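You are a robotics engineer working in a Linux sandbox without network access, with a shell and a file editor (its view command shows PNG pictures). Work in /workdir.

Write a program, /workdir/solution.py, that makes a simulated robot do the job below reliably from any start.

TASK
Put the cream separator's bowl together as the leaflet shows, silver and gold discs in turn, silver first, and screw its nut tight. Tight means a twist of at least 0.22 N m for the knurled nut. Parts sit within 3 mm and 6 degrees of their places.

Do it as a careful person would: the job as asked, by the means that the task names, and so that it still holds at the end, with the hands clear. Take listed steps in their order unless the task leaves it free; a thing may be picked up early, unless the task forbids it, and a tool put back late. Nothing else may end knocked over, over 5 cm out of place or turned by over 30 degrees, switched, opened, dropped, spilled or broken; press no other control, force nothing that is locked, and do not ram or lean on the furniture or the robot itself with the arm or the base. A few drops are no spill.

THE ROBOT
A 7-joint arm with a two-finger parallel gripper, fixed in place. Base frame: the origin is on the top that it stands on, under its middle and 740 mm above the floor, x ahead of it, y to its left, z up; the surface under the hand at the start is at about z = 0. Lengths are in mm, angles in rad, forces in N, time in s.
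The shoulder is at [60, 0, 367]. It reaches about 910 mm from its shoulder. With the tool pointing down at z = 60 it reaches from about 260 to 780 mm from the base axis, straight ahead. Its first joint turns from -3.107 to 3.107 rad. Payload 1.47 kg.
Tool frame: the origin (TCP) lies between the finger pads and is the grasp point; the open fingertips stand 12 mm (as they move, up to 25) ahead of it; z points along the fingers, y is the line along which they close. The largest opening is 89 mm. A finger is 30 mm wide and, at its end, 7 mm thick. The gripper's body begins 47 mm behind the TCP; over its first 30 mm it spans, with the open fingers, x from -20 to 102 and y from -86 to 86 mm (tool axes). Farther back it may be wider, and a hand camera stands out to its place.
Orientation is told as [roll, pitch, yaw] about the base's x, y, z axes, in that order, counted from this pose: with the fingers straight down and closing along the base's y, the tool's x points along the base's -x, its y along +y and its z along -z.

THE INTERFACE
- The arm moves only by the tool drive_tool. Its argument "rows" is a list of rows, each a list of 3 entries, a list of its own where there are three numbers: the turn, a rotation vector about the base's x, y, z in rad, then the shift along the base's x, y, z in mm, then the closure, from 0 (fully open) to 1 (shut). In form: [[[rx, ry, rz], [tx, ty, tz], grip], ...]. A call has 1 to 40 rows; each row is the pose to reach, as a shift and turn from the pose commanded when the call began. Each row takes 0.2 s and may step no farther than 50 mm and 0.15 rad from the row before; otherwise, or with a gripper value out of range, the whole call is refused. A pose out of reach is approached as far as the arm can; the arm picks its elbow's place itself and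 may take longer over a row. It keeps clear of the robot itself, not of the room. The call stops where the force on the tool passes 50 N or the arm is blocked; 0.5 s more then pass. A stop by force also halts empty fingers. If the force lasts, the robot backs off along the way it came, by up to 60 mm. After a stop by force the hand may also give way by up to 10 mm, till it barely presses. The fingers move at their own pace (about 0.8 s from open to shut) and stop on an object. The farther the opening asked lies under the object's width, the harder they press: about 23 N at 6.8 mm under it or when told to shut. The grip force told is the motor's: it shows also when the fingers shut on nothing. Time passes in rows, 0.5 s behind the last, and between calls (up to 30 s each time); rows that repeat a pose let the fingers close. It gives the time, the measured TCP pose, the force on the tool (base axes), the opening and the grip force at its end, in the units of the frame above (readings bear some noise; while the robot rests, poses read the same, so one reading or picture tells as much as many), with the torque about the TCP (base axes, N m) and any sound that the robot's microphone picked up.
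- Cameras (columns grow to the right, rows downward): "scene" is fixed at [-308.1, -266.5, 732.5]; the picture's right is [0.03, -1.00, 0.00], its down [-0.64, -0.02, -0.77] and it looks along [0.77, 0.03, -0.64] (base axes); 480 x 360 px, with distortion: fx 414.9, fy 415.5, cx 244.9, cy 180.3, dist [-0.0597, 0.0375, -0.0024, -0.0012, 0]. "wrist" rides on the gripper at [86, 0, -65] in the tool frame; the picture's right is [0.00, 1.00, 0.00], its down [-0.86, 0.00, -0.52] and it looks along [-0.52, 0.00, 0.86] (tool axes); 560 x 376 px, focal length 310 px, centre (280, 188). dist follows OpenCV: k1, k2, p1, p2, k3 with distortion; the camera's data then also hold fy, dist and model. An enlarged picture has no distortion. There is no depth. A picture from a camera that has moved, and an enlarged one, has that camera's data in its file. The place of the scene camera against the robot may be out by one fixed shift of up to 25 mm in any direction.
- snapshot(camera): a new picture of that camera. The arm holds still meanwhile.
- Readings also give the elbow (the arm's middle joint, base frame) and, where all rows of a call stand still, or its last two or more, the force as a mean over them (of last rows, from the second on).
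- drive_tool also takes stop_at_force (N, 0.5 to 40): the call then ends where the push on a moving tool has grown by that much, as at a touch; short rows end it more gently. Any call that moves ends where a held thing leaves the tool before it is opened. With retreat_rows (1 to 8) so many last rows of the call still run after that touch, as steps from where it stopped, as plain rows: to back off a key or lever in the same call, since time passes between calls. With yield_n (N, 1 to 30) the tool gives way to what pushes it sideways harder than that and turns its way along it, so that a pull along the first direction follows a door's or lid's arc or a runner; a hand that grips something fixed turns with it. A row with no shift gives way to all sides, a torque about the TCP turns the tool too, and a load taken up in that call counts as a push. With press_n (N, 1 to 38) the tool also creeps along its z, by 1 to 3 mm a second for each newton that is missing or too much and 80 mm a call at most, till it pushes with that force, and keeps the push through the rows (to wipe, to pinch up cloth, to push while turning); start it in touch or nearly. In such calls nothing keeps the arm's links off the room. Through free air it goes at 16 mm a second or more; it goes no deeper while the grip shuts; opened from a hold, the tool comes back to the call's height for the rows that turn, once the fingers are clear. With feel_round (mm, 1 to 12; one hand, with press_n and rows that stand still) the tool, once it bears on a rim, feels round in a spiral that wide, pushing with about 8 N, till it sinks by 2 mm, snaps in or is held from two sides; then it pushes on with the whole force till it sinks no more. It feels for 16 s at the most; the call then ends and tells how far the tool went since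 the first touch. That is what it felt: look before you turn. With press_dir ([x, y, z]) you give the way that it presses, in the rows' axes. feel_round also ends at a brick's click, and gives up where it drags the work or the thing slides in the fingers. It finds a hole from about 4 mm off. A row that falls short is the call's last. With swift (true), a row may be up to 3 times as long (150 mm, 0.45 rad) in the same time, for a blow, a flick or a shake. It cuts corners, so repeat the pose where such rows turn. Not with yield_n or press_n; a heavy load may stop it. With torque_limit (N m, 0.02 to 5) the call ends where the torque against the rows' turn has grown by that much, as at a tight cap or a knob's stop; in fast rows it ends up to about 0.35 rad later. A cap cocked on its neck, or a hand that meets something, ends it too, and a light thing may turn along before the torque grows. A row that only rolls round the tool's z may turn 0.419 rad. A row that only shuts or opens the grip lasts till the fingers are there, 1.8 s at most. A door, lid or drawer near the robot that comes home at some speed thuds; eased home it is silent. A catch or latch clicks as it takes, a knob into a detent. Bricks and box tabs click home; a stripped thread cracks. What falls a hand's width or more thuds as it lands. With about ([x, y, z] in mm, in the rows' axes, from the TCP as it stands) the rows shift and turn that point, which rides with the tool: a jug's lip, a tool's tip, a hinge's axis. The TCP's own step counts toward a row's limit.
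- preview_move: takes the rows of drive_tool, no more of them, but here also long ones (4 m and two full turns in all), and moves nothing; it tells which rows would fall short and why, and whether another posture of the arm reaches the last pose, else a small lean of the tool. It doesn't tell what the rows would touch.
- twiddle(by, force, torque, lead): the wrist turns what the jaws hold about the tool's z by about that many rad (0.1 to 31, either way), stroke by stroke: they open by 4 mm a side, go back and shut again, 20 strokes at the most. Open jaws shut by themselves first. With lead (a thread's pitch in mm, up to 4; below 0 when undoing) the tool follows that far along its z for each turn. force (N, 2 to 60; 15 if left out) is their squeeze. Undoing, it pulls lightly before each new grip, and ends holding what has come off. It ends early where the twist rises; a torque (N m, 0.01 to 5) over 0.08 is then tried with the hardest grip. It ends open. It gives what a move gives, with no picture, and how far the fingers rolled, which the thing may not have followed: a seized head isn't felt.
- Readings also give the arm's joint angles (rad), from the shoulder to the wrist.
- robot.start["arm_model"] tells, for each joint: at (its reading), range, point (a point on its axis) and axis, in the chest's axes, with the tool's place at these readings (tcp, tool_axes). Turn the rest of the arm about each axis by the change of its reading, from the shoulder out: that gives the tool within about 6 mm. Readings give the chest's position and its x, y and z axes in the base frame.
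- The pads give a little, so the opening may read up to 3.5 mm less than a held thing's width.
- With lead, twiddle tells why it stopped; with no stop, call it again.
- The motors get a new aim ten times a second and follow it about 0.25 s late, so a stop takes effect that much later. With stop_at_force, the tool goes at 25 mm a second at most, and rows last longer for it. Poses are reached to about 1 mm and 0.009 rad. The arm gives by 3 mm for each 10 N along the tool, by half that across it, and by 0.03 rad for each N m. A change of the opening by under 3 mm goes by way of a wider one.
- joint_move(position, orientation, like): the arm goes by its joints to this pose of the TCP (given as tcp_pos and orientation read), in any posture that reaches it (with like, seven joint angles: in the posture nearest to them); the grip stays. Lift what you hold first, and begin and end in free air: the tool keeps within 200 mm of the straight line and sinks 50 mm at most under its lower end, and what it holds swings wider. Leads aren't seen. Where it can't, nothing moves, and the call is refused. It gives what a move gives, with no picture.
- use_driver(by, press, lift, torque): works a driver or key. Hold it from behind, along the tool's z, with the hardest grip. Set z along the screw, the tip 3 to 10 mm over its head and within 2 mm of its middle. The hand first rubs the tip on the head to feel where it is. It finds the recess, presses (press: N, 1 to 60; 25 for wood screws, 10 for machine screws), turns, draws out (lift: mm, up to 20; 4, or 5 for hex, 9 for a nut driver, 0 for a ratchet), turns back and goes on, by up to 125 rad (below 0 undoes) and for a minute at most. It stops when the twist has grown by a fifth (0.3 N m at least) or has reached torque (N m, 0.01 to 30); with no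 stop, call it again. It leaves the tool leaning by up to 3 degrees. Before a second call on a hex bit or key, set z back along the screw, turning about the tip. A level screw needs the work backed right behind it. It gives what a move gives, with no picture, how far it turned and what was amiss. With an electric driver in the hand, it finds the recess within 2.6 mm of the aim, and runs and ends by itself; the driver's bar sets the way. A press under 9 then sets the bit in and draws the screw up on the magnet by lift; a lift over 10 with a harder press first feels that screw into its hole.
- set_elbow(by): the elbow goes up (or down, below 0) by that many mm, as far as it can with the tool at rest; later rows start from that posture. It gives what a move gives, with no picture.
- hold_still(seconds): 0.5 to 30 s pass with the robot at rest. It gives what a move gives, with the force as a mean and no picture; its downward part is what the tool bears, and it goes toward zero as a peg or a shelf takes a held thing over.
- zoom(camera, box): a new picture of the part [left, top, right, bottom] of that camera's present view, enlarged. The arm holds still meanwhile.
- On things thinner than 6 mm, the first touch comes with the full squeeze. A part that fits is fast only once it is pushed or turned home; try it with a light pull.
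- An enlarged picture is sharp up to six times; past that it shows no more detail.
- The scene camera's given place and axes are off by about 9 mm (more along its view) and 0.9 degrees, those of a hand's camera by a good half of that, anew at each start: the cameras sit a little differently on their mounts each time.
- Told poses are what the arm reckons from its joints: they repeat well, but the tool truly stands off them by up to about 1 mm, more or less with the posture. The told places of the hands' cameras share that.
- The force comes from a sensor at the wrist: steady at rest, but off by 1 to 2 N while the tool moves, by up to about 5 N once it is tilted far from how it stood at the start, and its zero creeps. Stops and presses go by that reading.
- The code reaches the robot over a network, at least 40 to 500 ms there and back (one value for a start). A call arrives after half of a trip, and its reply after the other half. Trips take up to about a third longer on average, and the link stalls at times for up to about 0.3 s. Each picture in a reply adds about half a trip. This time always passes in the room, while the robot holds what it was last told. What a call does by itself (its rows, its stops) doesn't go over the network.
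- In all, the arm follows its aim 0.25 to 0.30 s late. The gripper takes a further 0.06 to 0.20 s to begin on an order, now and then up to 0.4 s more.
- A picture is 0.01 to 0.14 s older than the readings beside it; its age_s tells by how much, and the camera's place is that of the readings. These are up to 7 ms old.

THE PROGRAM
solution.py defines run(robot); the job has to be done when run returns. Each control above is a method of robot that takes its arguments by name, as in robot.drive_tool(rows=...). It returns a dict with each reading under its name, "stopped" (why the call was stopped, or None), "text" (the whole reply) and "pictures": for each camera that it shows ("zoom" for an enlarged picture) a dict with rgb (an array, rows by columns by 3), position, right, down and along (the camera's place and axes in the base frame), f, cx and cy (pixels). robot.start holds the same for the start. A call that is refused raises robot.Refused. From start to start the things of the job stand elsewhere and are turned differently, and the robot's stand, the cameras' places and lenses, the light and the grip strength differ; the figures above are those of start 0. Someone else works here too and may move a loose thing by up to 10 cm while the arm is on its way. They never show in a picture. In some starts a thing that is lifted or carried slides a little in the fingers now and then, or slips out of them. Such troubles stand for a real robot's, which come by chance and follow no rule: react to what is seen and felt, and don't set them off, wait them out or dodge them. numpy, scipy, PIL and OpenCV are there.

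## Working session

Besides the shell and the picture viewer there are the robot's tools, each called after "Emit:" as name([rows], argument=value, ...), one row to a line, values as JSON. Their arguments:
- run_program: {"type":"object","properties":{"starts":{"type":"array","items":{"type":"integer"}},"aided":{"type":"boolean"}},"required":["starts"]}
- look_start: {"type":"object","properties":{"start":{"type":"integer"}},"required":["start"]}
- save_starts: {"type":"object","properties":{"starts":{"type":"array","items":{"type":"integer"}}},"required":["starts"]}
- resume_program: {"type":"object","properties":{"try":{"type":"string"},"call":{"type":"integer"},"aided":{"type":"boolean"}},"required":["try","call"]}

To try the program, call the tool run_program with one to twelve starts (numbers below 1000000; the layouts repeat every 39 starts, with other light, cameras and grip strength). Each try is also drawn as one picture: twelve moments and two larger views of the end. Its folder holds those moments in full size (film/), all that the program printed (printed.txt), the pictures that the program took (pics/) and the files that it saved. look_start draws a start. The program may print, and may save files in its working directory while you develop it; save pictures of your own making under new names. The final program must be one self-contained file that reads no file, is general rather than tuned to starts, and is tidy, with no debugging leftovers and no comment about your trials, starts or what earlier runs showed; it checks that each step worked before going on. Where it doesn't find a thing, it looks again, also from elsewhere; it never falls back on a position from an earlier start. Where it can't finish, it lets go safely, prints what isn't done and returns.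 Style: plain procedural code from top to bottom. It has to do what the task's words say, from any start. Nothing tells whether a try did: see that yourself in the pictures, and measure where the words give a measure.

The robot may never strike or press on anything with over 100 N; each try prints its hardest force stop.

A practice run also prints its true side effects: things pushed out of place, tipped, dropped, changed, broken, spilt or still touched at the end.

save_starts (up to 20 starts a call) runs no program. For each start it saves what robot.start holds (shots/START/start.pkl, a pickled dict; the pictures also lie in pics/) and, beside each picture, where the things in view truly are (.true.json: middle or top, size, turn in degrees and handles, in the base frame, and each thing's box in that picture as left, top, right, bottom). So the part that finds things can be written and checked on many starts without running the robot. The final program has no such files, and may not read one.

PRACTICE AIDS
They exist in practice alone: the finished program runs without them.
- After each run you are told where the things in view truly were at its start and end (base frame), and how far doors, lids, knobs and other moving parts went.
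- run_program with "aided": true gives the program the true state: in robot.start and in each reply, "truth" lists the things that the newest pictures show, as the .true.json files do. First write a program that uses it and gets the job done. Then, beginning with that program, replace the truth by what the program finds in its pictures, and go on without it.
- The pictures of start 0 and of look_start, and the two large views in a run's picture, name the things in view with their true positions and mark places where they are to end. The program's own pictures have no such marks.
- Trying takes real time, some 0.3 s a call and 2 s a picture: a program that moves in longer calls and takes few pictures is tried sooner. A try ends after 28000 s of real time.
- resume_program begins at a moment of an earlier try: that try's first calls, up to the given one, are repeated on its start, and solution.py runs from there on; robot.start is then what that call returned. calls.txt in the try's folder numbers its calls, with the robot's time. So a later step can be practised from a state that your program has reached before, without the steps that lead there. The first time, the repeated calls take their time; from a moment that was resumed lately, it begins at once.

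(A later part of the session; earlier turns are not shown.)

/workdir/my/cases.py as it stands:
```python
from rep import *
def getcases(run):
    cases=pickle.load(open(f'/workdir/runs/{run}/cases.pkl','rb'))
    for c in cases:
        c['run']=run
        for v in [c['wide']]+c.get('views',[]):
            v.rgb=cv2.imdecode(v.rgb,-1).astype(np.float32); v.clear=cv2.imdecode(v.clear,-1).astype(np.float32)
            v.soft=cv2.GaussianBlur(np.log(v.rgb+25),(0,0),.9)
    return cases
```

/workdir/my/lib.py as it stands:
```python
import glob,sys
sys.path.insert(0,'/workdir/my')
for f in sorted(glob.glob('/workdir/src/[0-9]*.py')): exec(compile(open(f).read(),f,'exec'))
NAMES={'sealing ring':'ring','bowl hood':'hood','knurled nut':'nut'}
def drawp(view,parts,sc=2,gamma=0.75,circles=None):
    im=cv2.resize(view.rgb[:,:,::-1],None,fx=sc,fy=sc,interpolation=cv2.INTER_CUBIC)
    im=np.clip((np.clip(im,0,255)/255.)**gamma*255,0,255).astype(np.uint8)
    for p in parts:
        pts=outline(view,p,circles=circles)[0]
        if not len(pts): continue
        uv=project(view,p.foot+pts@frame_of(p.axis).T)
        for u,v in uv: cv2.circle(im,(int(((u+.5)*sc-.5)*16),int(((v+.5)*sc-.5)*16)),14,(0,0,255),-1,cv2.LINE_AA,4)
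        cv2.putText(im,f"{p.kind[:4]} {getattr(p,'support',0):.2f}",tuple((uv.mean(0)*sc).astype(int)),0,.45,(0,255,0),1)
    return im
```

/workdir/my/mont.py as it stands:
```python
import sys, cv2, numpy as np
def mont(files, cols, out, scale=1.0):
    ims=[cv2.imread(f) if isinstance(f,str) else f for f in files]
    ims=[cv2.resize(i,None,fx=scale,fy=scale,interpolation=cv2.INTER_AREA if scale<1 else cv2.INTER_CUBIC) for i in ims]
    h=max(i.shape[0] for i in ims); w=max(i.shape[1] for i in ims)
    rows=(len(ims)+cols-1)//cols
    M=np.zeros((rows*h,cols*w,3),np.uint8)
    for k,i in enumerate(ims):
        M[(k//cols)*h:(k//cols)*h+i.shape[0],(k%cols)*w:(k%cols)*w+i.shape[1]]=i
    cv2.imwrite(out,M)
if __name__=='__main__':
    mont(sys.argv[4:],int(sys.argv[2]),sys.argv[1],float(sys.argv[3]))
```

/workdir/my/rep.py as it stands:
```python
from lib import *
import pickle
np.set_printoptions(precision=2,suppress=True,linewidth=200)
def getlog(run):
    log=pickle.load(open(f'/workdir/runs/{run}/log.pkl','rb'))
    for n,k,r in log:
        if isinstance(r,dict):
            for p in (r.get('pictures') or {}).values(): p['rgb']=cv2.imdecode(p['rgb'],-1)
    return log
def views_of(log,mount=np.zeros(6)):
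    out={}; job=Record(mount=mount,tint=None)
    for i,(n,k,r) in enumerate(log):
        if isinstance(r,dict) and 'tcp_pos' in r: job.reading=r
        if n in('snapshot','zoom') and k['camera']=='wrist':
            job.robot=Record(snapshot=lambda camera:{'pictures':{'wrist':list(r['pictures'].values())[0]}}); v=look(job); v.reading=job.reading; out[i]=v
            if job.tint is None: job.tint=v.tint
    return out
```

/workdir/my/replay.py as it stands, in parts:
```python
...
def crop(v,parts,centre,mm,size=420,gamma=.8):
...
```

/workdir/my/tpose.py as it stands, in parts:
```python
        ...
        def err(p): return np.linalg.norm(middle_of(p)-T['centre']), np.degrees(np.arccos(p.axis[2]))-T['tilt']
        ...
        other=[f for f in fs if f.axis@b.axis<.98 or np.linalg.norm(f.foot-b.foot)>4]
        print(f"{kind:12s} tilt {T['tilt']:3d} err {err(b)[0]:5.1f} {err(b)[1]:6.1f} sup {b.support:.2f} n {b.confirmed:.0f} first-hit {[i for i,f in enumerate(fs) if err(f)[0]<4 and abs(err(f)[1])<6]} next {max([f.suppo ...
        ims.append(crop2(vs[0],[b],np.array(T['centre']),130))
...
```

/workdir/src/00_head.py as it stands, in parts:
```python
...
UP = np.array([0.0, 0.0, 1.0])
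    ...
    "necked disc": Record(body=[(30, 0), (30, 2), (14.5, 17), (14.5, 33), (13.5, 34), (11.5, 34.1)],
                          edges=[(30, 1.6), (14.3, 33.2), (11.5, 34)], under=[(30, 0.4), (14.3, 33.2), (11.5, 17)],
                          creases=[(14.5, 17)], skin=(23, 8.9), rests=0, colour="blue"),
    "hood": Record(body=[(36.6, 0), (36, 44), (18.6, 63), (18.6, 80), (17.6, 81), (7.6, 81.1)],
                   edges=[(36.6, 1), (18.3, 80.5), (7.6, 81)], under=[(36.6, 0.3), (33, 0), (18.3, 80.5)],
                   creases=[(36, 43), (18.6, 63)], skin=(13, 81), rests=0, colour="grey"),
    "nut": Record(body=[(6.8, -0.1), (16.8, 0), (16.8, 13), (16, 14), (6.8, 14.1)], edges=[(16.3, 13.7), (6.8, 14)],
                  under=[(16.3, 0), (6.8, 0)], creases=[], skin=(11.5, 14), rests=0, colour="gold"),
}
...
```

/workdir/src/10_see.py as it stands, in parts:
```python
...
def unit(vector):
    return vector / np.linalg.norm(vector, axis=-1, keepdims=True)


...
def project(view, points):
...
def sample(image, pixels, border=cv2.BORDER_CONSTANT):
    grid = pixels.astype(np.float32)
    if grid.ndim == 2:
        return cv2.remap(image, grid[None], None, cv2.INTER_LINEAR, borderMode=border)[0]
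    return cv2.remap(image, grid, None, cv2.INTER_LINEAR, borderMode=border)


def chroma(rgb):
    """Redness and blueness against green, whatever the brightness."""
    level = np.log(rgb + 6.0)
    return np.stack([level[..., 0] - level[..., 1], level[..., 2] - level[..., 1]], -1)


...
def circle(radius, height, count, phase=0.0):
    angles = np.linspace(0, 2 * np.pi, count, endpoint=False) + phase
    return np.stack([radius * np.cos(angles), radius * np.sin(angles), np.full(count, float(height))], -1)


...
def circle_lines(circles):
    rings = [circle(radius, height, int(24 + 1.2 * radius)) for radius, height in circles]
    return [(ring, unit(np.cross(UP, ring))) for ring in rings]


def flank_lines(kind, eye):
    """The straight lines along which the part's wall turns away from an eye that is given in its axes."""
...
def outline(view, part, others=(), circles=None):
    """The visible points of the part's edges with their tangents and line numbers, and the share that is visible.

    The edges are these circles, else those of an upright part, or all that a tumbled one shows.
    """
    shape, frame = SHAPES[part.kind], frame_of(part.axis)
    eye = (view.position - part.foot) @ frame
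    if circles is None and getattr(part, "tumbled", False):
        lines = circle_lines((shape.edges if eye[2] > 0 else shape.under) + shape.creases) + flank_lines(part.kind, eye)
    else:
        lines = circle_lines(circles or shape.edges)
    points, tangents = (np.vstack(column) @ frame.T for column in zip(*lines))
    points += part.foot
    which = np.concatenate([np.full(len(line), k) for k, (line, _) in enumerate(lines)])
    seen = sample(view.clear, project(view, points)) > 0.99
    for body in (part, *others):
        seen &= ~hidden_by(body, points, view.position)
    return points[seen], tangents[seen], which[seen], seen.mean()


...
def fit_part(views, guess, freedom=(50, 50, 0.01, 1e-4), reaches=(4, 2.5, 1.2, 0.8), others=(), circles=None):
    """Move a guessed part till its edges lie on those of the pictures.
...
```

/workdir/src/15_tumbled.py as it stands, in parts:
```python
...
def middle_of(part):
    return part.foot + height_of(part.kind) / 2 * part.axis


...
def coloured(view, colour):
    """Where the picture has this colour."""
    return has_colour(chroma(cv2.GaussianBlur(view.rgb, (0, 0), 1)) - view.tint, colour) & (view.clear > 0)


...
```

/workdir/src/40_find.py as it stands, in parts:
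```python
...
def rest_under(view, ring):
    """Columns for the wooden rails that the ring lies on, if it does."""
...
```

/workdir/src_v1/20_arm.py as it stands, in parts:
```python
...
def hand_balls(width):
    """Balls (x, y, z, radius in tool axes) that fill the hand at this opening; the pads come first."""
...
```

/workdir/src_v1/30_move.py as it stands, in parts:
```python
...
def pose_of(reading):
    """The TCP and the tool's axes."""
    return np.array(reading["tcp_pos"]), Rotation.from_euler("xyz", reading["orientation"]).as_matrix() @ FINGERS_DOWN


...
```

View /tmp/a.png

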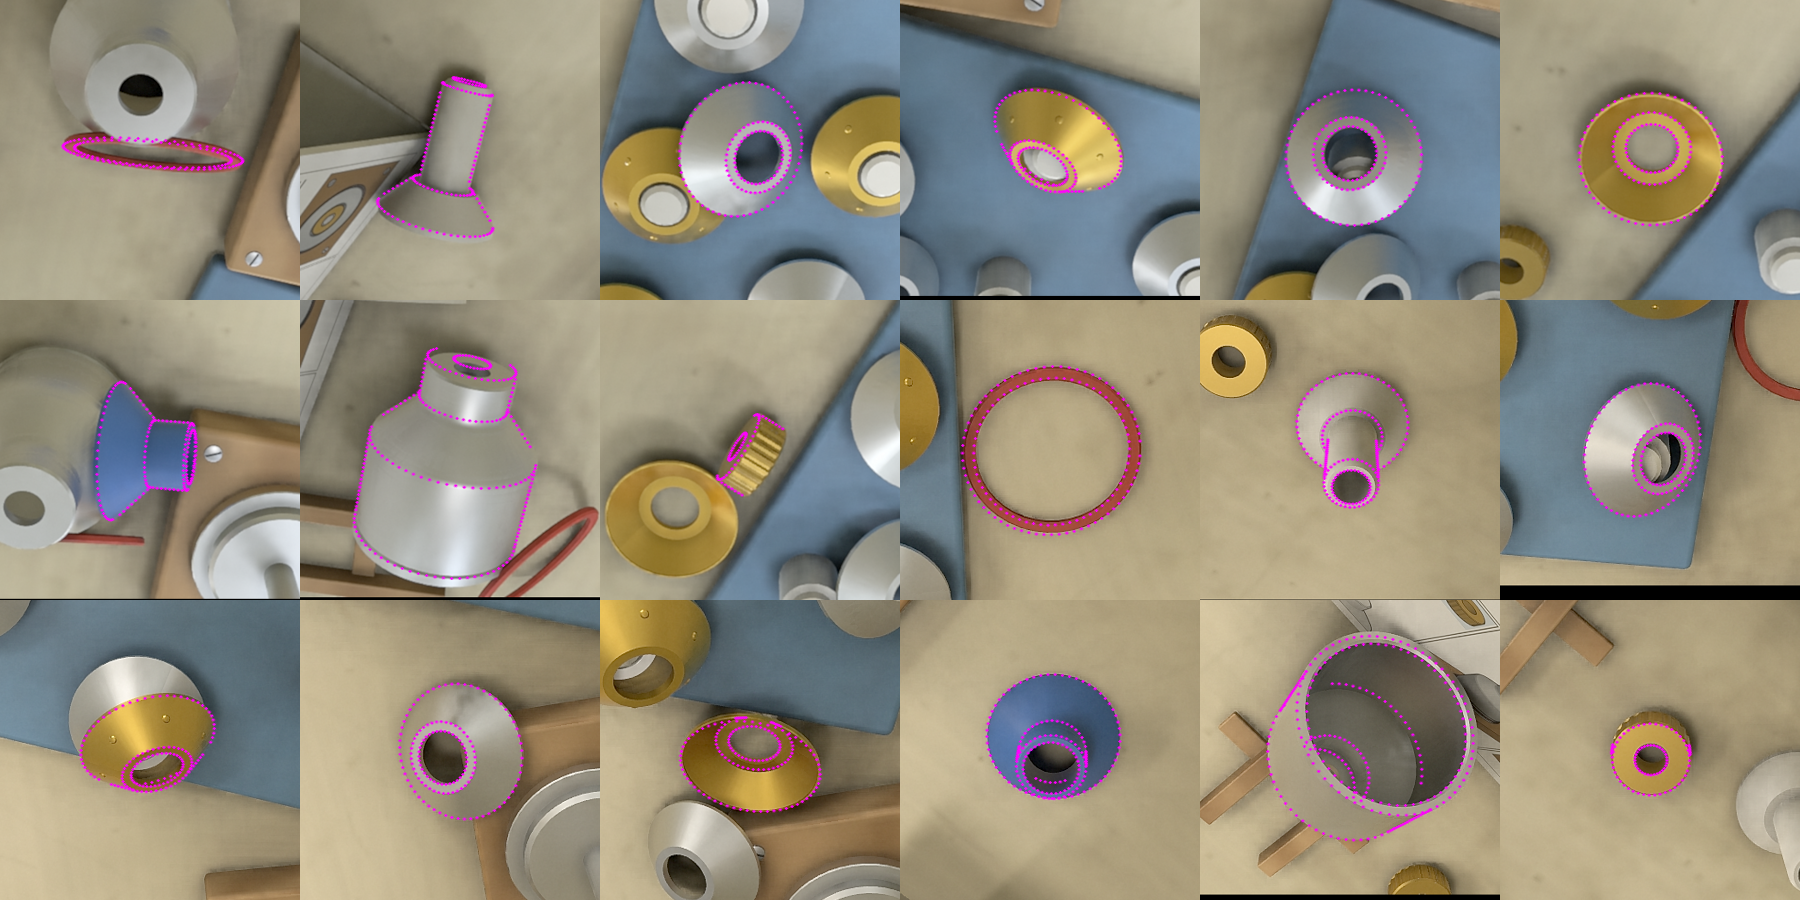

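```bash
cd /workdir; python3 - <<'E'
p='src/00_head.py'; s=open(p).read()
s=s.replace('under=[(36.6, 0.3), (33, 0), (18.3, 80.5)]','under=[(36.6, 0.3), (33, 0), (33, 43)]')
s=s.replace('under=[(30, 0.4), (14.3, 33.2), (11.5, 17)]','under=[(30, 0.4), (11.5, 17)]')
s=s.replace('under=[(16.3, 0), (6.8, 0)], creases=[]','under=[(16.3, -0.1), (6.8, -0.1), (16.8, 13)], creases=[(16.8, 0.5)]')
open(p,'w').write(s)
p='src/10_see.py'; s=open(p).read()
s=s.replace("lines = circle_lines((shape.edges if eye[2] > 0 else shape.under) + shape.creases) + flank_lines(part.kind, eye)",
"lines = circle_lines(shape.edges + shape.creases if unit(eye)[2] > -0.25 else shape.under)\n        lines += flank_lines(part.kind, eye)")
open(p,'w').write(s)
p='my/tpose.py'; s=open(p).read()
s=s.replace("err {err(b)[0]:5.1f}","err {(middle_of(b)-T['centre']).round(1)}")
open(p,'w').write(s)
E
cd my; python3 tpose.py 012_start0 012_start3; python3 - <<'E'
from cases import *
for run in ('012_start0','012_start3'):
    c=getcases(run)[0]
    for p in c['parts'][:]:
        t=[t for t in c['truth'] if np.linalg.norm(np.array(t['centre'][:2])-p.foot[:2])<8]
        if t: print(p.kind[:4],(p.foot[:2]-t[0]['centre'][:2]).round(1),end='; ')
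    print([t for t in c['truth'] if 'board' in t['name'] or 'rest' in t['name']])
    v=c['views'][0]; print(v.position-v.told[0])
E
```

```text
ring         tilt  55 err [-1.5 -0.6  1.8]   -0.7 sup 0.82 n 111 first-hit [1] next 0.76 t 2.8 0.2
distributor  tilt 103 err [ 0.3 -0.5  1.6]   -0.8 sup 0.78 n 111 first-hit [0, 1] next 0.57 t 2.9 0.2
silver disc  tilt  30 err [-0.6  0.5  1.7]   -0.1 sup 0.94 n 131 first-hit [0, 9, 10] next 0.86 t 2.4 0.2
gold disc    tilt  32 err [-0.5  0.5  1.7]   -0.2 sup 0.95 n 135 first-hit [0, 1, 2, 3] next 0.52 t 2.4 0.2
silver disc  tilt  31 err [-1.3  0.2  2.4]    1.0 sup 0.91 n 127 first-hit [0, 1, 5] next 0.44 t 2.4 0.2
gold disc    tilt 180 err [-0.7 -0.3  3. ]   -2.4 sup 0.94 n 130 first-hit [0, 1, 2, 3, 4, 5] next 0.51 t 2.5 0.3
necked disc  tilt  77 err [-1.  -0.4  1.8]    0.4 sup 0.86 n 123 first-hit [0, 1] next 0.48 t 3.2 0.3
hood         tilt  90 err [ 0.8 -1.5  2. ]    2.1 sup 0.67 n 134 first-hit [0] next 0.35 t 4.2 0.4
nut          tilt  90 err [-0.9  0.4  1.7]    0.0 sup 0.95 n 97 first-hit [0, 1, 9] next 0.92 t 2.5 0.2
ring         tilt   0 err [ 0.2 -1.2  1.5]  175.4 sup 0.79 n 105 first-hit [1] next 0.74 t 2.8 0.2
distributor  tilt   0 err [ 0.2 -0.6  1.8]    0.1 sup 0.84 n 152 first-hit [0, 1] next 0.47 t 3.3 0.3
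silver disc  tilt  33 err [ 0.9 -1.6  1.4]    0.3 sup 0.96 n 133 first-hit [0, 1, 4, 10, 11] next 0.55 t 2.8 0.3
gold disc    tilt  31 err [ 0.7 -1.6  1.9]   -0.1 sup 0.97 n 133 first-hit [0, 1, 3, 4, 6] next 0.60 t 2.9 0.3
silver disc  tilt  31 err [ 0.1 -1.1  2.2]    0.4 sup 0.93 n 130 first-hit [0, 2, 3, 4, 5] next 0.57 t 2.7 0.3
gold disc    tilt 156 err [ 0.3 -2.1  0.9]   -2.4 sup 0.88 n 123 first-hit [0, 1, 2, 5] next 0.69 t 2.8 0.3
necked disc  tilt   0 err [ 0.5 -0.8  1.5]    0.2 sup 0.90 n 163 first-hit [0, 1, 2] next 0.56 t 3.3 0.3
hood         tilt 131 err [-1.1 -1.5  1.6]   -1.9 sup 0.52 n 109 first-hit [0] next 0.46 t 4.3 0.4
nut          tilt   0 err [-0.3 -0.8  2. ]  179.3 sup 0.96 n 108 first-hit [1, 4, 5, 6, 7, 11] next 0.94 t 2.5 0.3
silv [-1.8  0.2]; silv [-1.5 -0.1]; gold [-1.6  0.4]; gold [-0.6 -0.5]; neck [-0.8  0.6]; silv [-1.5  0.5]; silv [-0.9  0.5]; silv [-1.2  0.1]; hood [-1.9  0.2]; gold [-0.6  0. ]; nut [-0.6 -0.8]; gold [-1.4 -0.2]; gold [-0.9  0.3]; dist [-1.4  1.3]; [{'name': 'ring rest', 'centre': [594.0, -109.0, 6.0], 'size': [100.0, 90.0, 12.0], 'yaw': -46.0, 'tilt': 0, 'foot_top_z': [0.0, 12.0]}]
[-4.97 -6.53 -1.32]
silv [ 0.1 -1. ]; gold [-0.2 -1.4]; silv [-0.3 -1. ]; gold [ 0.3 -1.4]; hood [ 0.5 -0.6]; nut [-0.7 -1.8]; silv [-0.6 -1.5]; gold [-0.2 -1.6]; gold [-0.4 -2.1]; silv [-0.2 -1.5]; gold [-0.1 -2. ]; dist [-0.9 -1.5]; silv [ 0.1 -1.2]; neck [-0.2 -1.5]; [{'name': 'drying board', 'centre': [194.0, 624.0, 22.0], 'size': [330.0, 240.0, 44.0], 'yaw': -111.0, 'tilt': 0, 'foot_top_z': [0.0, 44.0]}]
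[ 2.33 -2.28  9.91]
```

```bash
cd /workdir; for s in 7 1 3 5 9 15; do echo == $s; grep -h " seat " runs/011_start$s/out.txt | sed 's/.*seat //; s/tilt//; s/  */ /g' | paste -sd'|' ; done; for s in 7 1 3 5 9 15; do grep -h " reached " runs/011_start$s/out.txt | awk '{printf "%s/%s%s ",$3,$5,(index($0,"stopped")?"s":"")}'; echo; done; grep -h -A1 "^\[.*pick" runs/011_start*/out.txt | grep -o "cost [0-9.]*" | awk '{print $2}' | sort -n | tail -8 | paste -sd' '
```

```text
== 7
[-0.4 -0.7 -1.1] [-0.003 0.005] 0.91 [0.85 0.01]|[ 0.2 -0.2 -0.1] [ 0.002 -0.005] 0.73 [-0.04 0.12]|[-0.8 0.7 4.5] [-0.006 0.005] 0.78 [-0.04 0.1 ]|[-0.2 0.5 -0.2] [-0.02 0.006] 0.86 [ 0.2 -0.86]|[-0.1 0.5 2.3] [ 0.011 -0.005] 0.84 [-0.04 0.1 ]|[-0.4 0. -0.4] [-0.006 0.007] 0.90 [ 0.2 -0.84]|[-0.7 0.4 2.2] [ 0.01 -0.008] 0.81 [-0.04 0.11]|[-1. -0.2 2.2] [0. 0.032] 0.82 [ 0.19 -0.86]|[-0.2 0.3 0.5] [ 0.002 -0.003] 0.92 [-0.04 0.11]|[-0.7 0.3 -0. ] [ 0.001 -0.001] 0.91 [ 0.19 -0.87]|[-0.9 0.1 1.8] [ 0.017 -0.008] 0.87 [-0.05 0.1 ]|[-0.7 0.1 0.2] [ 0.007 -0.006] 0.88 [ 0.19 -0.82]|[ 0.2 0.4 -0.8] [ 0.001 -0.003] 0.88 [-0.52 0.72]|[-1.1 0.9 -1.7] [ 0.027 -0.025] 0.90 [-0.06 0.2 ]|[1.1 1. 1.9] [-0.025 0.017] 0.76 [ 0.19 -0.79]
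== 1
[-0.3 0.4 -1.1] [0.014 0.024] 0.88 [0.9 0. ]|[-0.6 0.2 1.2] [ 0.017 -0.028] 0.75 [-0.04 0.15]|[-0.4 -0.1 1.9] [-0.017 0.018] 0.79 [-0.04 0.13]|[-0.5 -0. 1.4] [-0.008 -0.012] 0.85 [ 0.2 -0.82]|[-0.7 -0.1 1.8] [-0.002 -0.006] 0.79 [-0.04 0.13]|[0.4 0.1 0.2] [ 0.014 -0.015] 0.88 [ 0.21 -0.83]|[ 0.7 -0.1 1.4] [ 0.004 -0.002] 0.91 [-0.03 0.09]|[ 0.6 -0.9 0.4] [ 0.008 -0.01 ] 0.91 [ 0.21 -0.81]|[ 0.7 -0.5 0.8] [ 0.003 -0.006] 0.91 [-0.04 0.11]|[ 1.9 -0.7 0.2] [ 0.009 -0.009] 0.87 [ 0.2 -0.83]|[ 1.1 -0.4 0.6] [ 0.002 -0.005] 0.91 [-0.04 0.1 ]|[ 1.5 -0.3 0. ] [ 0.006 -0.011] 0.92 [ 0.2 -0.8]|[ 1.4 -0.9 -0.3] [ 0.004 -0.006] 0.91 [-0.5 0.71]|[ 1.2 -1.4 -1.5] [-0.007 0.019] 0.95 [-0.06 0.21]
== 3
[ 0.2 -0.1 -1.4] [ 0.053 -0.003] 0.91 [0.84 0.04]|[-0.4 -0.1 0.6] [0.001 0.001] 0.79 [-0.03 0.12]|[ 0.6 -0.7 3.5] [ 0.032 -0.017] 0.84 [-0.02 0.06]|[ 0. -0.6 0.1] [ 0.014 -0. ] 0.83 [ 0.22 -0.94]|[1.3 0. 1.2] [ 0.007 -0.001] 0.88 [-0.02 0.07]|[ 0.3 -0.5 0.1] [ 0.015 -0. ] 0.88 [ 0.21 -0.89]|[-0.3 0.1 0.3] [ 0.01 -0.005] 0.90 [-0.03 0.07]|[ 0.5 -0.7 1.9] [-0. 0.005] 0.90 [ 0.21 -0.89]|[ 0.8 -0.5 0.2] [ 0.007 -0.004] 0.93 [-0.03 0.08]|[ 0.8 -0.2 1.6] [-0.001 0.01 ] 0.90 [ 0.2 -0.87]|[0.6 0. 1.7] [-0.004 0.005] 0.88 [-0.03 0.08]|[ 0.9 -0.4 0.6] [ 0.002 -0.006] 0.84 [ 0.2 -0.85]|[ 0.9 0.5 -0.2] [0.002 0. ] 0.89 [-0.52 0.73]|[ 0.9 -2.2 -1.7] [-0.004 0.027] 0.87 [-0.06 0.22]|[ 0.6 -0.1 1.3] [0.012 0.004] 0.73 [ 0.18 -0.64]
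== 5
[-0.5 -0.1 -1.8] [0.015 0.025] 0.89 [0.83 0.05]|[-0.1 0.1 -0.9] [-0. -0.004] 0.62 [-0.03 0.11]|[-0.1 1.1 2.9] [0.012 0.028] 0.85 [-0.03 0.09]|[ 0.2 0.8 -0.6] [-0.006 0.02 ] 0.85 [ 0.2 -0.89]|[-0.2 1. 2.5] [ 0.004 -0.012] 0.82 [-0.03 0.09]|[-0.5 0.7 2.4] [-0.005 -0.013] 0.86 [ 0.21 -0.86]|[-0.2 0.4 0.6] [-0.002 0.007] 0.92 [-0.03 0.08]|[0.6 1.2 0.8] [-0.004 0.001] 0.86 [ 0.22 -0.89]|[0.6 1.1 0. ] [0. 0.008] 0.90 [-0.03 0.07]|[-0.1 -0.3 0.1] [0.007 0. ] 0.88 [ 0.21 -0.88]|[-0.3 -0.9 1.1] [0.011 0.005] 0.92 [-0.03 0.11]|[ 0.1 -0.5 -0.4] [ 0.005 -0.002] 0.90 [ 0.21 -0.87]|[ 0.4 -0.8 -1.5] [-0.003 0.001] 0.91 [-0.49 0.69]|[-0.7 -1.1 -3. ] [0.019 0.006] 0.90 [-0.05 0.19]|[-0. 0.9 -0.1] [0.022 0.037] 0.49 [ 0.2 -0.84]
== 9
[ 0.6 -0.1 -1. ] [0.039 0.013] 0.91 [0.81 0.07]|[ 0.4 0.4 -0.1] [-0. 0.002] 0.82 [-0.04 0.12]|[-0.3 1.1 3.9] [0.009 0.027] 0.82 [-0.04 0.08]|[0.5 0.6 1. ] [0.001 0.016] 0.89 [ 0.2 -0.85]|[0.4 1.2 2.6] [-0.014 -0.005] 0.78 [-0.04 0.08]|[0.6 0.2 4.3] [0.032 0.047] 0.83 [ 0.2 -0.89]
== 15
[-0.5 -0.4 -0.7] [-0.028 0.003] 0.74 [0.87 0.01]|[-0.1 0. 0.5] [-0. 0.002] 0.78 [-0.03 0.12]|[-0.6 0.9 4.3] [0.006 0.017] 0.80 [-0.04 0.12]|[ 0.4 0.8 -0.2] [-0.013 -0. ] 0.83 [ 0.2 -0.81]|[-0.5 1.3 2.1] [0.009 0.001] 0.81 [-0.04 0.11]
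47.3/47.5 77.1/39.5s 41.7/39.5s 51.3/51.0 54.5/54.5 60.6/58.0s 61.5/61.5 65.7/65.0 68.7/68.5 72.9/72.0s 75.8/75.5 79.6/79.0 82.2/82.5 78.8/77.5s 37.2/35.5s 126.7/123.5s 
48.3/47.5 42.7/39.5s 52.4/51.0s 55.4/54.5 58.0/58.0 61.3/61.5 65.0/65.0 68.4/68.5 71.9/72.0 75.5/75.5 78.4/79.0 83.2/82.5 78.3/77.5s 37.7/35.5s 128.2/123.5s 128.2/123.5s 128.2/123.5s 
48.2/47.5s 41.4/39.5s 51.3/51.0 54.6/54.5 58.6/58.0 62.2/61.5s 65.0/65.0 68.2/68.5 70.9/72.0 75.5/75.5 78.7/79.0 82.7/82.5 78.5/77.5 37.4/35.5s 127.4/123.5s 127.4/123.5s 127.3/123.5s 
46.9/47.5 40.1/39.5s 51.2/51.0 54.7/54.5 57.7/58.0 62.0/61.5 65.1/65.0 68.5/68.5 72.0/72.0 75.8/75.5 78.5/79.0 83.2/82.5 77.8/77.5 39.9/35.5s 36.7/35.5 126.0/123.5 
47.6/47.5 40.8/39.5s 51.9/51.0 54.7/54.5 59.4/58.0 62.5/61.5 
48.3/47.5s 41.4/39.5s 51.6/51.0 55.1/54.5 57.2/58.0 
13.7 13.8 13.9 13.9 14.0 14.3 16.9 62.8
```

```bash
cd /workdir; grep -H "cost 62.8\|cost 1[3-9]\." runs/011_start*/out.txt | cut -c1-170; cd my; python3 - <<'E'
from cases import *
from replay import crop
from mont import mont
ims=[]
for run in ('012_start0','012_start3'):
    for c in getcases(run):
        if c['kind']=='necked disc':
            for v in [c['wide'],c['views'][0]]:
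                t=chroma(cv2.GaussianBlur(v.rgb,(0,0),1))-v.tint
                u=project(v,np.array(c['true']['centre'])+[0,0,0.]).astype(int); r=12 if v is c['wide'] else 40
                m=coloured(v,'blue'); near=np.zeros_like(m); near[u[1]-r:u[1]+r,u[0]-r:u[0]+r]=1
                print(run,'necked',np.percentile(t[m&near],[10,50,90],axis=0).T.round(2).tolist(), 'board',np.percentile(t[(t[...,1]>.35)&~near],[10,50,90],axis=0).T.round(2).tolist() if v is c['wide'] else '')
        if c['kind']=='nut':
            for v in c['views']: ims.append(crop(v,[],np.array(c['true']['centre']),55,400))
mont(ims,3,'/tmp/a.png')
E
```

```text
runs/011_start1/out.txt:[18] pick ring at [443.3 379.2  12. ] cost 14.3 close [-0.4  1.3 -0. ] 0.64 [ 0.9  1.2 -0.   1.  -0.4  1.5  2.6]
runs/011_start15/out.txt:[22] pick ring at [443.7 378.6  12. ] cost 14.0 close [-0.   0.7  0.3] 0.65 [ 1.   1.  -0.   1.3 -0.3  1.4  2.7]
runs/011_start3/out.txt:[14] pick ring at [433.  368.3  12. ] cost 13.7 close [-0.3  0.3 -0.2] 0.72 [ 0.5  0.6  0.1  2.1  1.5  0.5 -2.3]
runs/011_start5/out.txt:[14] pick ring at [ 748.4 -110.6   12. ] cost 13.6 close [-1.8  0.8 -0.4] 0.67 [ 0.   1.  -0.1  1.5 -1.   0.4  1.7]
runs/011_start5/out.txt:[230] pick necked disc at [ 701.2 -363.6   -0. ] cost 62.8 close [ 1.5 -0.5 -0.7] 0.89 [-0.7  1.4  0.1  0.7  0.7  1.2 -1.8]
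runs/011_start7/out.txt:[14] pick ring at [400.2 -73.   12. ] cost 16.9 close [-0.7 -0.5  0.2] 0.70 [ 0.2  0.7 -0.4  2.   0.1  1.2  2.8]
runs/011_start9/out.txt:[20] pick ring at [646.1 -17.8  12. ] cost 13.9 close [-0.4 -0.3  0.1] 0.77 [ 0.2  0.8 -0.1  1.8 -1.3  0.5  2.1]
runs/011_start9/out.txt:[29] pick ring at [645.9 -17.9  12. ] cost 13.9 close [-0.2 -0.4 -0. ] 0.77 [ 0.2  0.8 -0.1  1.8 -1.3  0.5  2.1]
runs/011_start9/out.txt:[38] pick ring at [645.1 -19.4  12. ] cost 13.8 close [-0.4 -0.   0.1] 0.70 [ 0.2  0.8 -0.1  1.8 -1.3  0.5  2.1]
012_start0 necked [[-0.59, -0.55, -0.43], [0.7, 0.75, 0.78]] board [[-0.36, -0.33, -0.29], [0.4, 0.43, 0.44]]
012_start0 necked [[-0.52, -0.48, -0.4], [0.63, 0.69, 0.71]] board 
012_start3 necked [[-0.52, -0.4, -0.29], [0.58, 0.67, 0.73]] board [[-0.33, -0.31, -0.29], [0.39, 0.4, 0.42]]
012_start3 necked [[-0.51, -0.44, -0.35], [0.59, 0.68, 0.72]] board 
```

View /tmp/a.png

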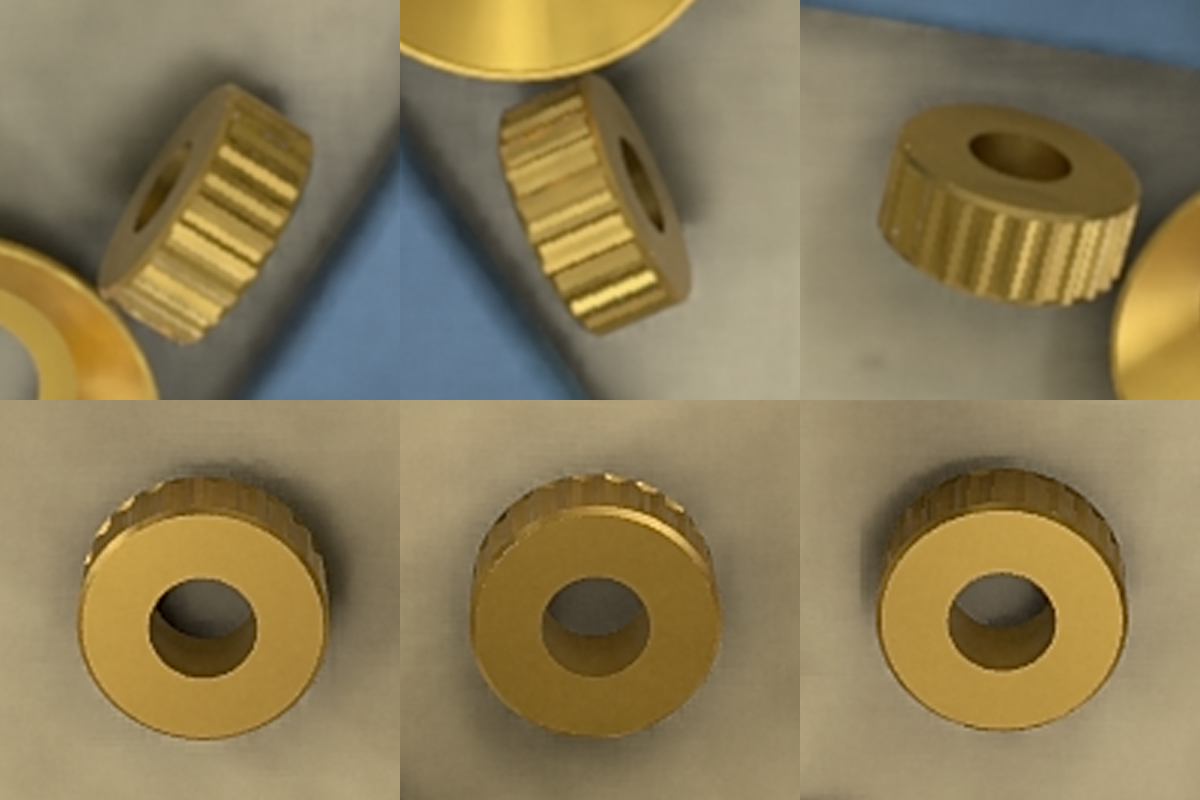

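```bash
cd /workdir; head -12 runs/011_start9/out.txt | cut -c1-150; grep -h -A1 "pick ring" runs/011_start{7,1,3,5,15}/out.txt runs/012*/out.txt| grep short; grep -h -A1 "pick" runs/011_start*/out.txt | grep short | awk '{print $3}' | sort -n | tail -8 | paste -sd' '; cd my; cat > t.py <<'E'
from rep import *
log=getlog('011_start9')
for i in range(19,44):
    n,k,r=log[i]
    if isinstance(r,dict) and 'tcp_pos' in r: print(i,n,r['tcp_pos'],r['orientation'],r['ft_force'],r['grip_width'],r['grasp_force'],(r['stopped'] or '')[:60])
E
python3 t.py
```

```text
[14] mount [-1.4  0.2 -8.6  4.8 -1.  -0.7] base [ 514.9 -204.9   -0. ] 15 31.1
[20] pick ring at [646.1 -17.8  12. ] cost 13.9 close [-0.4 -0.3  0.1] 0.77 [ 0.2  0.8 -0.1  1.8 -1.3  0.5  2.1]
[22]    short 13.4 width 0.0 F [-0.1, -0.2, -0.1]
[29] pick ring at [645.9 -17.9  12. ] cost 13.9 close [-0.2 -0.4 -0. ] 0.77 [ 0.2  0.8 -0.1  1.8 -1.3  0.5  2.1]
[31]    short 12.2 width 0.0 F [0.2, -0.2, -0.1]
[38] pick ring at [645.1 -19.4  12. ] cost 13.8 close [-0.4 -0.   0.1] 0.70 [ 0.2  0.8 -0.1  1.8 -1.3  0.5  2.1]
[40]    short 4.8 width 6.0 F [0.1, -0.1, -0.1]
[43]    held moved [ 0.2  0.8 -0.7] tilt [-0.016 -0.027 -0.012] 0.73
[44]    spindle [-0.4 -0.3  0. ] 0.76 [ 0.1  0.3 -0.2  2.2 -1.   0.7  2.2]
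[47]    reached 47.6 of 47.5 F [0.1, -0.2, -0.3] w 6.0 
[50]    seat [ 0.6 -0.1 -1. ] tilt [0.039 0.013] 0.91 [0.81 0.07]
[56] pick distributor at [702.2 -92.3  -0. ] cost 0.9 close [ 0.5  0.3 -0. ] 0.77 [ 0.1  0.8 -0.1  1.8 -1.2  0.5  1.9]
[16]    short 0.5 width 6.8 F [0.2, 0.1, -0.2]
[20]    short -0.2 width 6.9 F [0.0, 0.4, 0.2]
[16]    short -0.0 width 6.5 F [0.4, 1.2, 0.4]
[16]    short 3.1 width 6.5 F [0.2, 0.2, 0.3]
[24]    short 0.9 width 6.4 F [0.0, 0.4, -0.2]
[18]    short -0.0 width 6.8 F [-0.2, 0.1, 0.2]
[16]    short 0.6 width 6.5 F [0.1, -1.1, -0.6]
1.0 1.1 1.2 1.3 3.1 4.8 12.2 13.4
19 drive_tool [669.3, 9.8, 75.2] [-0.003, 0.656, 2.323] [0.2, -0.2, 0.2] 22.3 0.1 
21 drive_tool [669.7, 9.5, 46.3] [0.002, 0.663, 2.327] [0.4, -0.3, -0.1] 22.3 0.1 stopped in row 9: the force on the tool changed by as much a
22 drive_tool [668.9, 9.4, 46.1] [0.002, 0.663, 2.327] [-0.1, -0.2, -0.1] 0.0 18.3 
23 drive_tool [668.8, 9.4, 46.0] [0.002, 0.663, 2.327] [0.0, -0.2, -0.2] 22.1 0.0 
24 drive_tool [668.4, 9.4, 215.1] [0.002, 0.662, 2.327] [0.5, -0.2, 0.1] 22.1 0.0 
25 joint_move [613.5, -33.8, 214.9] [0.002, 0.664, 2.155] [0.1, -0.1, -0.2] 22.1 0.0 
26 drive_tool [613.5, -33.9, 214.7] [0.002, 0.664, 2.154] [0.1, -0.2, -0.3] 88.8 0.1 
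28 drive_tool [668.7, 10.0, 75.0] [0.002, 0.658, 2.325] [0.3, -0.2, -0.2] 22.1 0.0 
30 drive_tool [669.3, 10.3, 45.1] [0.0, 0.656, 2.325] [-0.2, -0.3, 0.0] 22.1 0.1 stopped in row 9: the force on the tool changed by as much a
31 drive_tool [669.3, 10.1, 45.1] [0.002, 0.656, 2.325] [0.2, -0.2, -0.1] 0.0 18.9 
32 drive_tool [669.2, 10.1, 45.0] [0.002, 0.656, 2.325] [0.3, -0.1, -0.1] 22.1 0.0 
33 drive_tool [668.7, 10.6, 215.7] [-0.001, 0.658, 2.325] [0.2, 0.2, 0.1] 22.1 0.1 
34 joint_move [613.0, -34.0, 215.6] [-0.005, 0.66, 2.151] [0.2, -0.3, -0.1] 22.1 0.1 
35 drive_tool [613.4, -33.7, 215.4] [-0.004, 0.658, 2.151] [0.1, -0.1, -0.3] 88.8 0.0 
37 drive_tool [668.1, 8.5, 74.3] [0.007, 0.665, 2.328] [0.2, -0.3, -0.1] 21.6 0.0 
39 drive_tool [668.2, 8.1, 37.7] [-0.002, 0.656, 2.323] [0.0, -0.2, -0.1] 21.6 0.1 stopped in row 11: the force on the tool changed by as much 
40 drive_tool [668.1, 8.2, 37.6] [0.0, 0.656, 2.323] [0.1, -0.1, -0.1] 6.0 23.8 
41 drive_tool [667.7, 8.4, 167.7] [0.0, 0.656, 2.323] [0.2, -0.4, -0.2] 6.0 23.8 
42 drive_tool [537.2, -129.0, 167.5] [-0.002, 0.66, 1.76] [0.2, -0.1, -0.4] 6.0 23.8 
```

```bash
cd /workdir/my; cat > t.py <<'E'
from replay import *
from mont import mont
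log=getlog('011_start9')
m=np.array([-1.4,.2,-8.6,.0048,-.001,-.0007])
V=views_of(log[:30],m)
ims=[]
for i in (18,20):
    v=V[i]; p=fit_part([v],Record(kind='ring',foot=np.array([646,-18,12.]),axis=UP))
    if i==18: cols=rest_under(v,p)
    im=v.rgb[:,:,::-1].astype(np.uint8).copy(); im=cv2.resize(im,None,fx=1.6,fy=1.6)
    for u in project(v,np.c_[cols[:,:2],cols[:,3]]): cv2.circle(im,tuple((u*1.6).astype(int)),2,(255,0,255),-1)
    tcp,tool=pose_of(log[21][2]); b=hand_balls(22)[:18]
    for u in project(v,tcp+b[:,:3]@tool.T)[[0,1,6,7,12,13]]: cv2.circle(im,tuple((u*1.6).astype(int)),4,(0,255,0),1)
    print((tcp+b[:,:3]@tool.T)[:,2].min()-4.5)
    ims.append(im)
mont(ims,2,'/tmp/a.png')
E
python3 t.py
```

```text
Traceback (most recent call last):
  File "/workdir/my/t.py", line 8, in <module>
    v=V[i]; p=fit_part([v],Record(kind='ring',foot=np.array([646,-18,12.]),axis=UP))
      ~^^^
KeyError: 18
```

View /tmp/a.png

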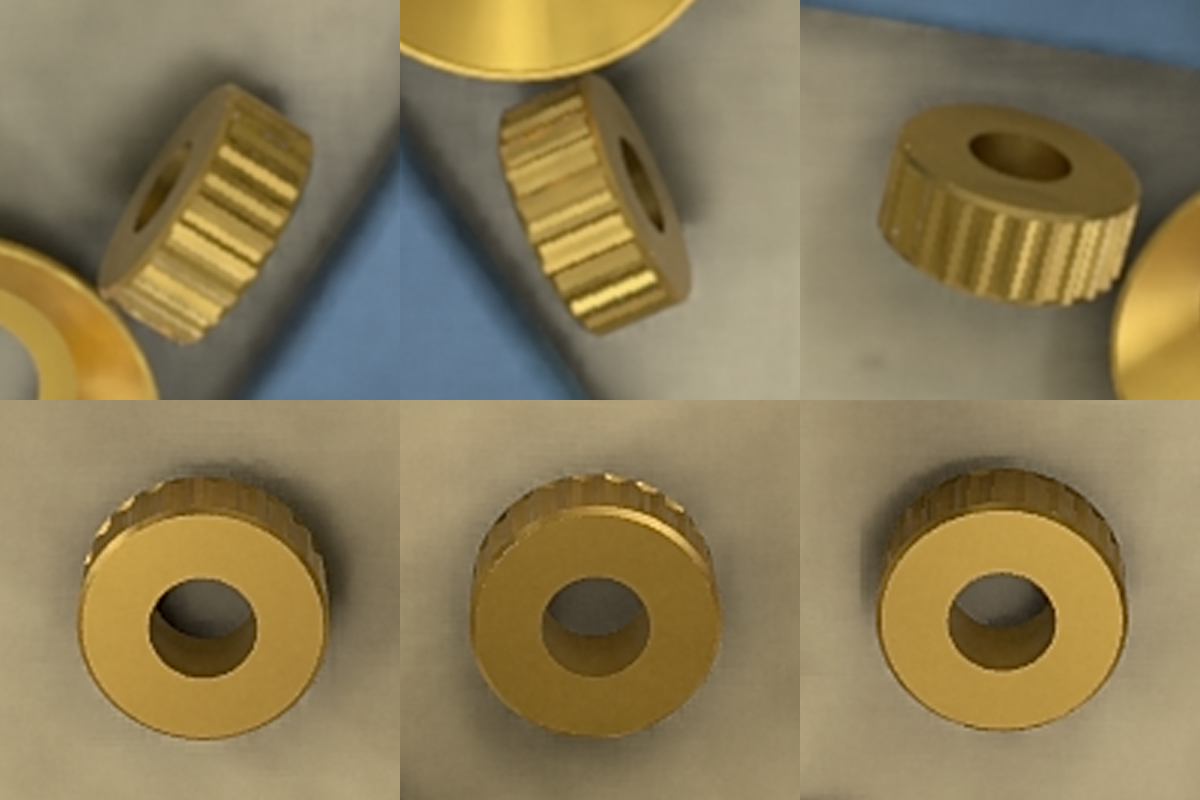

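```bash
cd /workdir/my; sed -i 's/for i in (18,20)/for i in (17,20)/; s/if i==18/if i==17/' t.py; python3 t.py
```

```text
19.39023420580543
19.39023420580543
```

View /tmp/a.png

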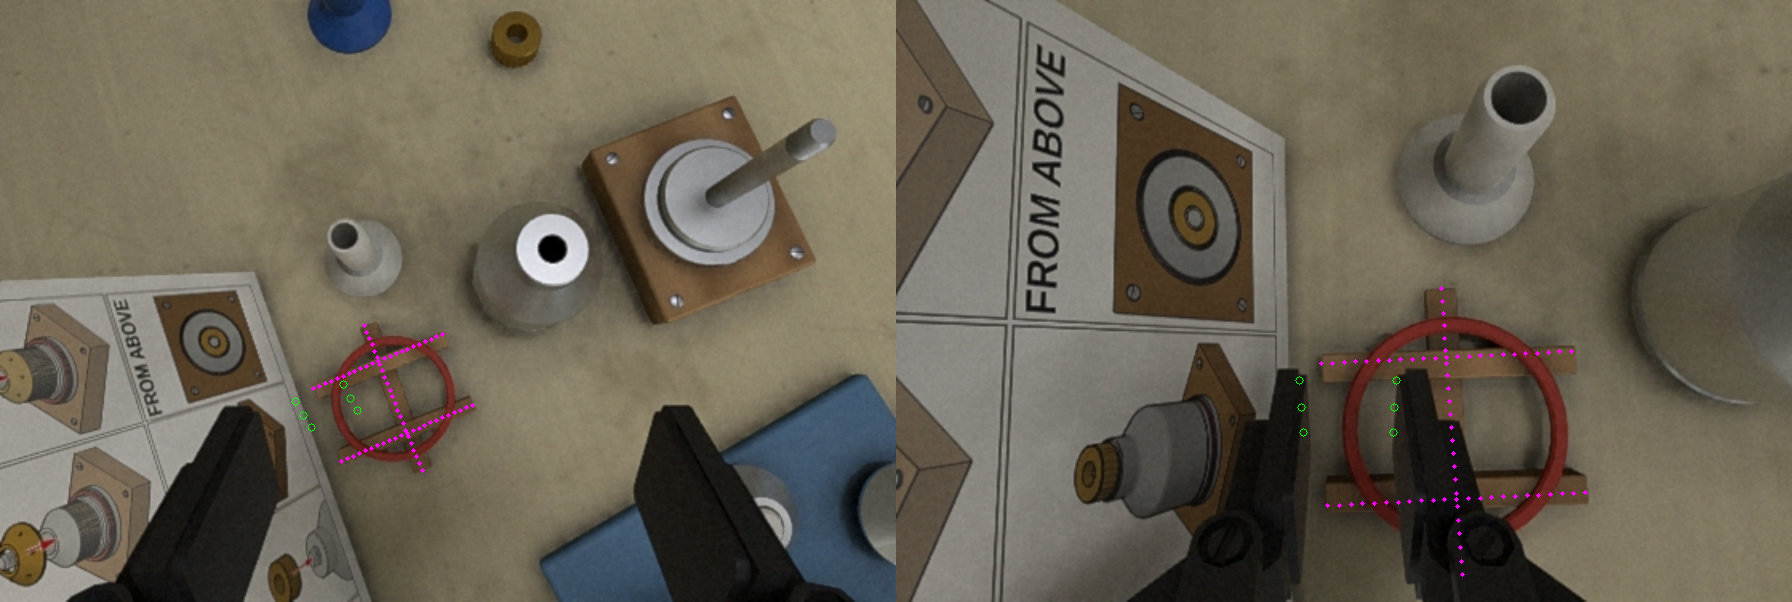

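```bash
cd /workdir/my; cat > t.py <<'E'
from replay import *
from mont import mont
ims=[]
for run in ['012_start0','011_start1','011_start5','011_start7','011_start9','011_start15']:
    log=getlog(run); V=views_of(log[:16]); V=[V[i] for i in sorted(V)][:4]
    x,y=np.meshgrid(np.arange(-100,1100,4.),np.arange(1000,-750,-4.)); G=np.stack([x,y,0*x],-1)
    tot=0;n=0
    for v in V:
        uv=project(v,G); c=sample(v.clear,uv)[...,None]>.99
        tot=tot+sample(v.rgb,uv)*c; n=n+c
    ims.append(np.clip((tot/np.maximum(n,1))[:,:,::-1]*1.2,0,255).astype(np.uint8))
    print(run,[v.position.round().tolist() for v in V])
mont(ims,6,'/tmp/a.png')
E
python3 t.py
```

```text
012_start0 [[400.0, -338.0, 520.0], [401.0, -338.0, 520.0], [488.0, -309.0, 320.0], [488.0, -310.0, 520.0]]
011_start1 [[164.0, 469.0, 520.0], [165.0, 469.0, 520.0], [228.0, 340.0, 320.0], [228.0, 340.0, 520.0]]
011_start5 [[498.0, -199.0, 520.0], [498.0, -200.0, 520.0], [627.0, -317.0, 320.0], [627.0, -316.0, 520.0]]
011_start7 [[533.0, 89.0, 520.0], [533.0, 88.0, 520.0], [381.0, 133.0, 320.0], [380.0, 133.0, 520.0]]
011_start9 [[538.0, -44.0, 520.0], [538.0, -44.0, 520.0], [515.0, -206.0, 320.0], [515.0, -205.0, 520.0]]
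011_start15 [[127.0, 475.0, 521.0], [127.0, 475.0, 520.0], [214.0, 332.0, 320.0], [213.0, 331.0, 520.0]]
```

View /tmp/a.png

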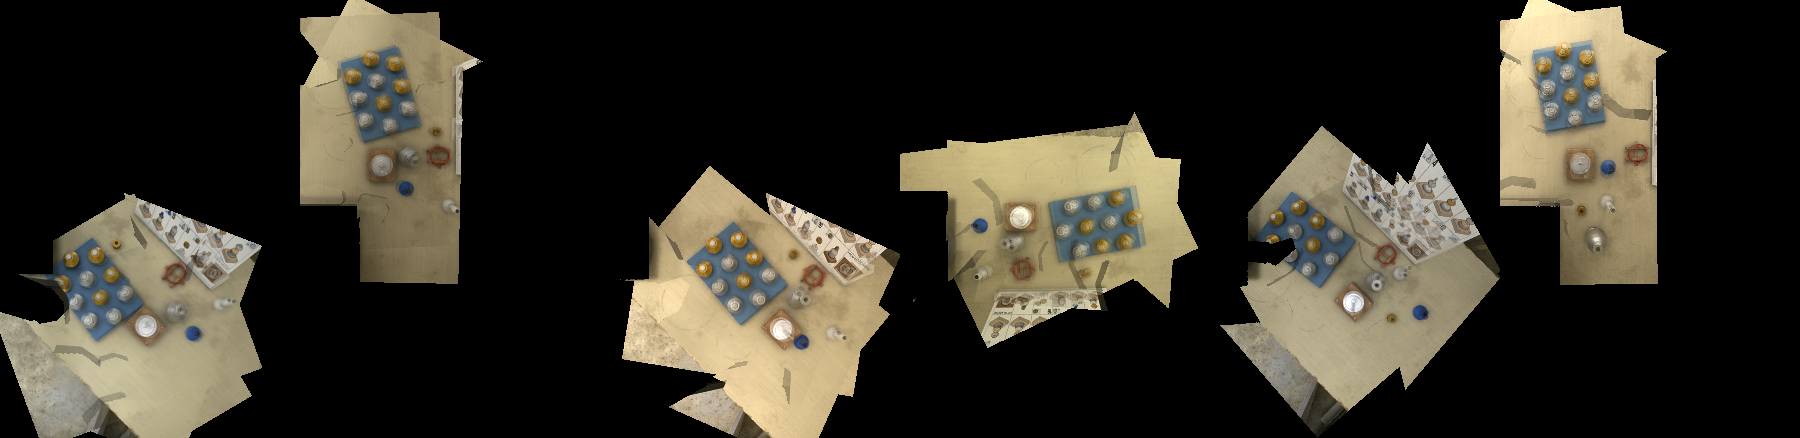

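```bash
cd /workdir/my; cat > t.py <<'E'
from replay import *
log=getlog('011_start9')
m=np.array([-1.4,.2,-8.6,.0048,-.001,-.0007])
V=views_of(log,m); ks=sorted(V)
sift=cv2.SIFT_create(); F={}
use=[k for k in ks if k<60 and log[k][0]=='snapshot']+ks[-2:]
for k in use: F[k]=sift.detectAndCompute(cv2.cvtColor(V[k].rgb.astype(np.uint8),cv2.COLOR_RGB2GRAY),(V[k].clear*255).astype(np.uint8))
P=[]
for a in use:
  for b in use:
    if a<b and np.linalg.norm(V[a].position-V[b].position)>80:
      for m1,m2 in cv2.BFMatcher().knnMatch(F[a][1],F[b][1],k=2):
        if m1.distance<.65*m2.distance:
            ra=unit(np.r_[(np.array(F[a][0][m1.queryIdx].pt)-V[a].middle)/V[a].f,1]@V[a].axes); rb=unit(np.r_[(np.array(F[b][0][m1.trainIdx].pt)-V[b].middle)/V[b].f,1]@V[b].axes)
            s,*_=np.linalg.lstsq(np.c_[ra,-rb],V[b].position-V[a].position,rcond=None)
            pa,pb=V[a].position+s[0]*ra,V[b].position+s[1]*rb
            if np.linalg.norm(pa-pb)<2 and ra@rb<.98: P.append(pa)
P=np.array(P); Q=P[(P[:,0]+P[:,1]*.8>680)&(P[:,2]>10)&(P[:,2]<300)]
r=least_squares(lambda x:Q[:,0]*np.cos(x[0])+Q[:,1]*np.sin(x[0])-x[1]-x[2]*Q[:,2],[.7,500,.5],loss='cauchy')
print(len(Q),r.x,np.median(abs(r.fun)),np.percentile(Q[abs(r.fun)<3,2],[0,50,100]), 'ring dist',r.x[1]-(646*np.cos(r.x[0])-18*np.sin(r.x[0])))
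E
python3 t.py; python3 mont.py /tmp/a.png 3 1.2 ../shots/9/pics/000_scene.png ../shots/1/pics/000_scene.png ../shots/7/pics/000_scene.png
```

```text
225 [  0.78 500.19   0.56] 2.982150592662956 [ 12.57  50.14 132.58] ring dist 54.411673773084885
```

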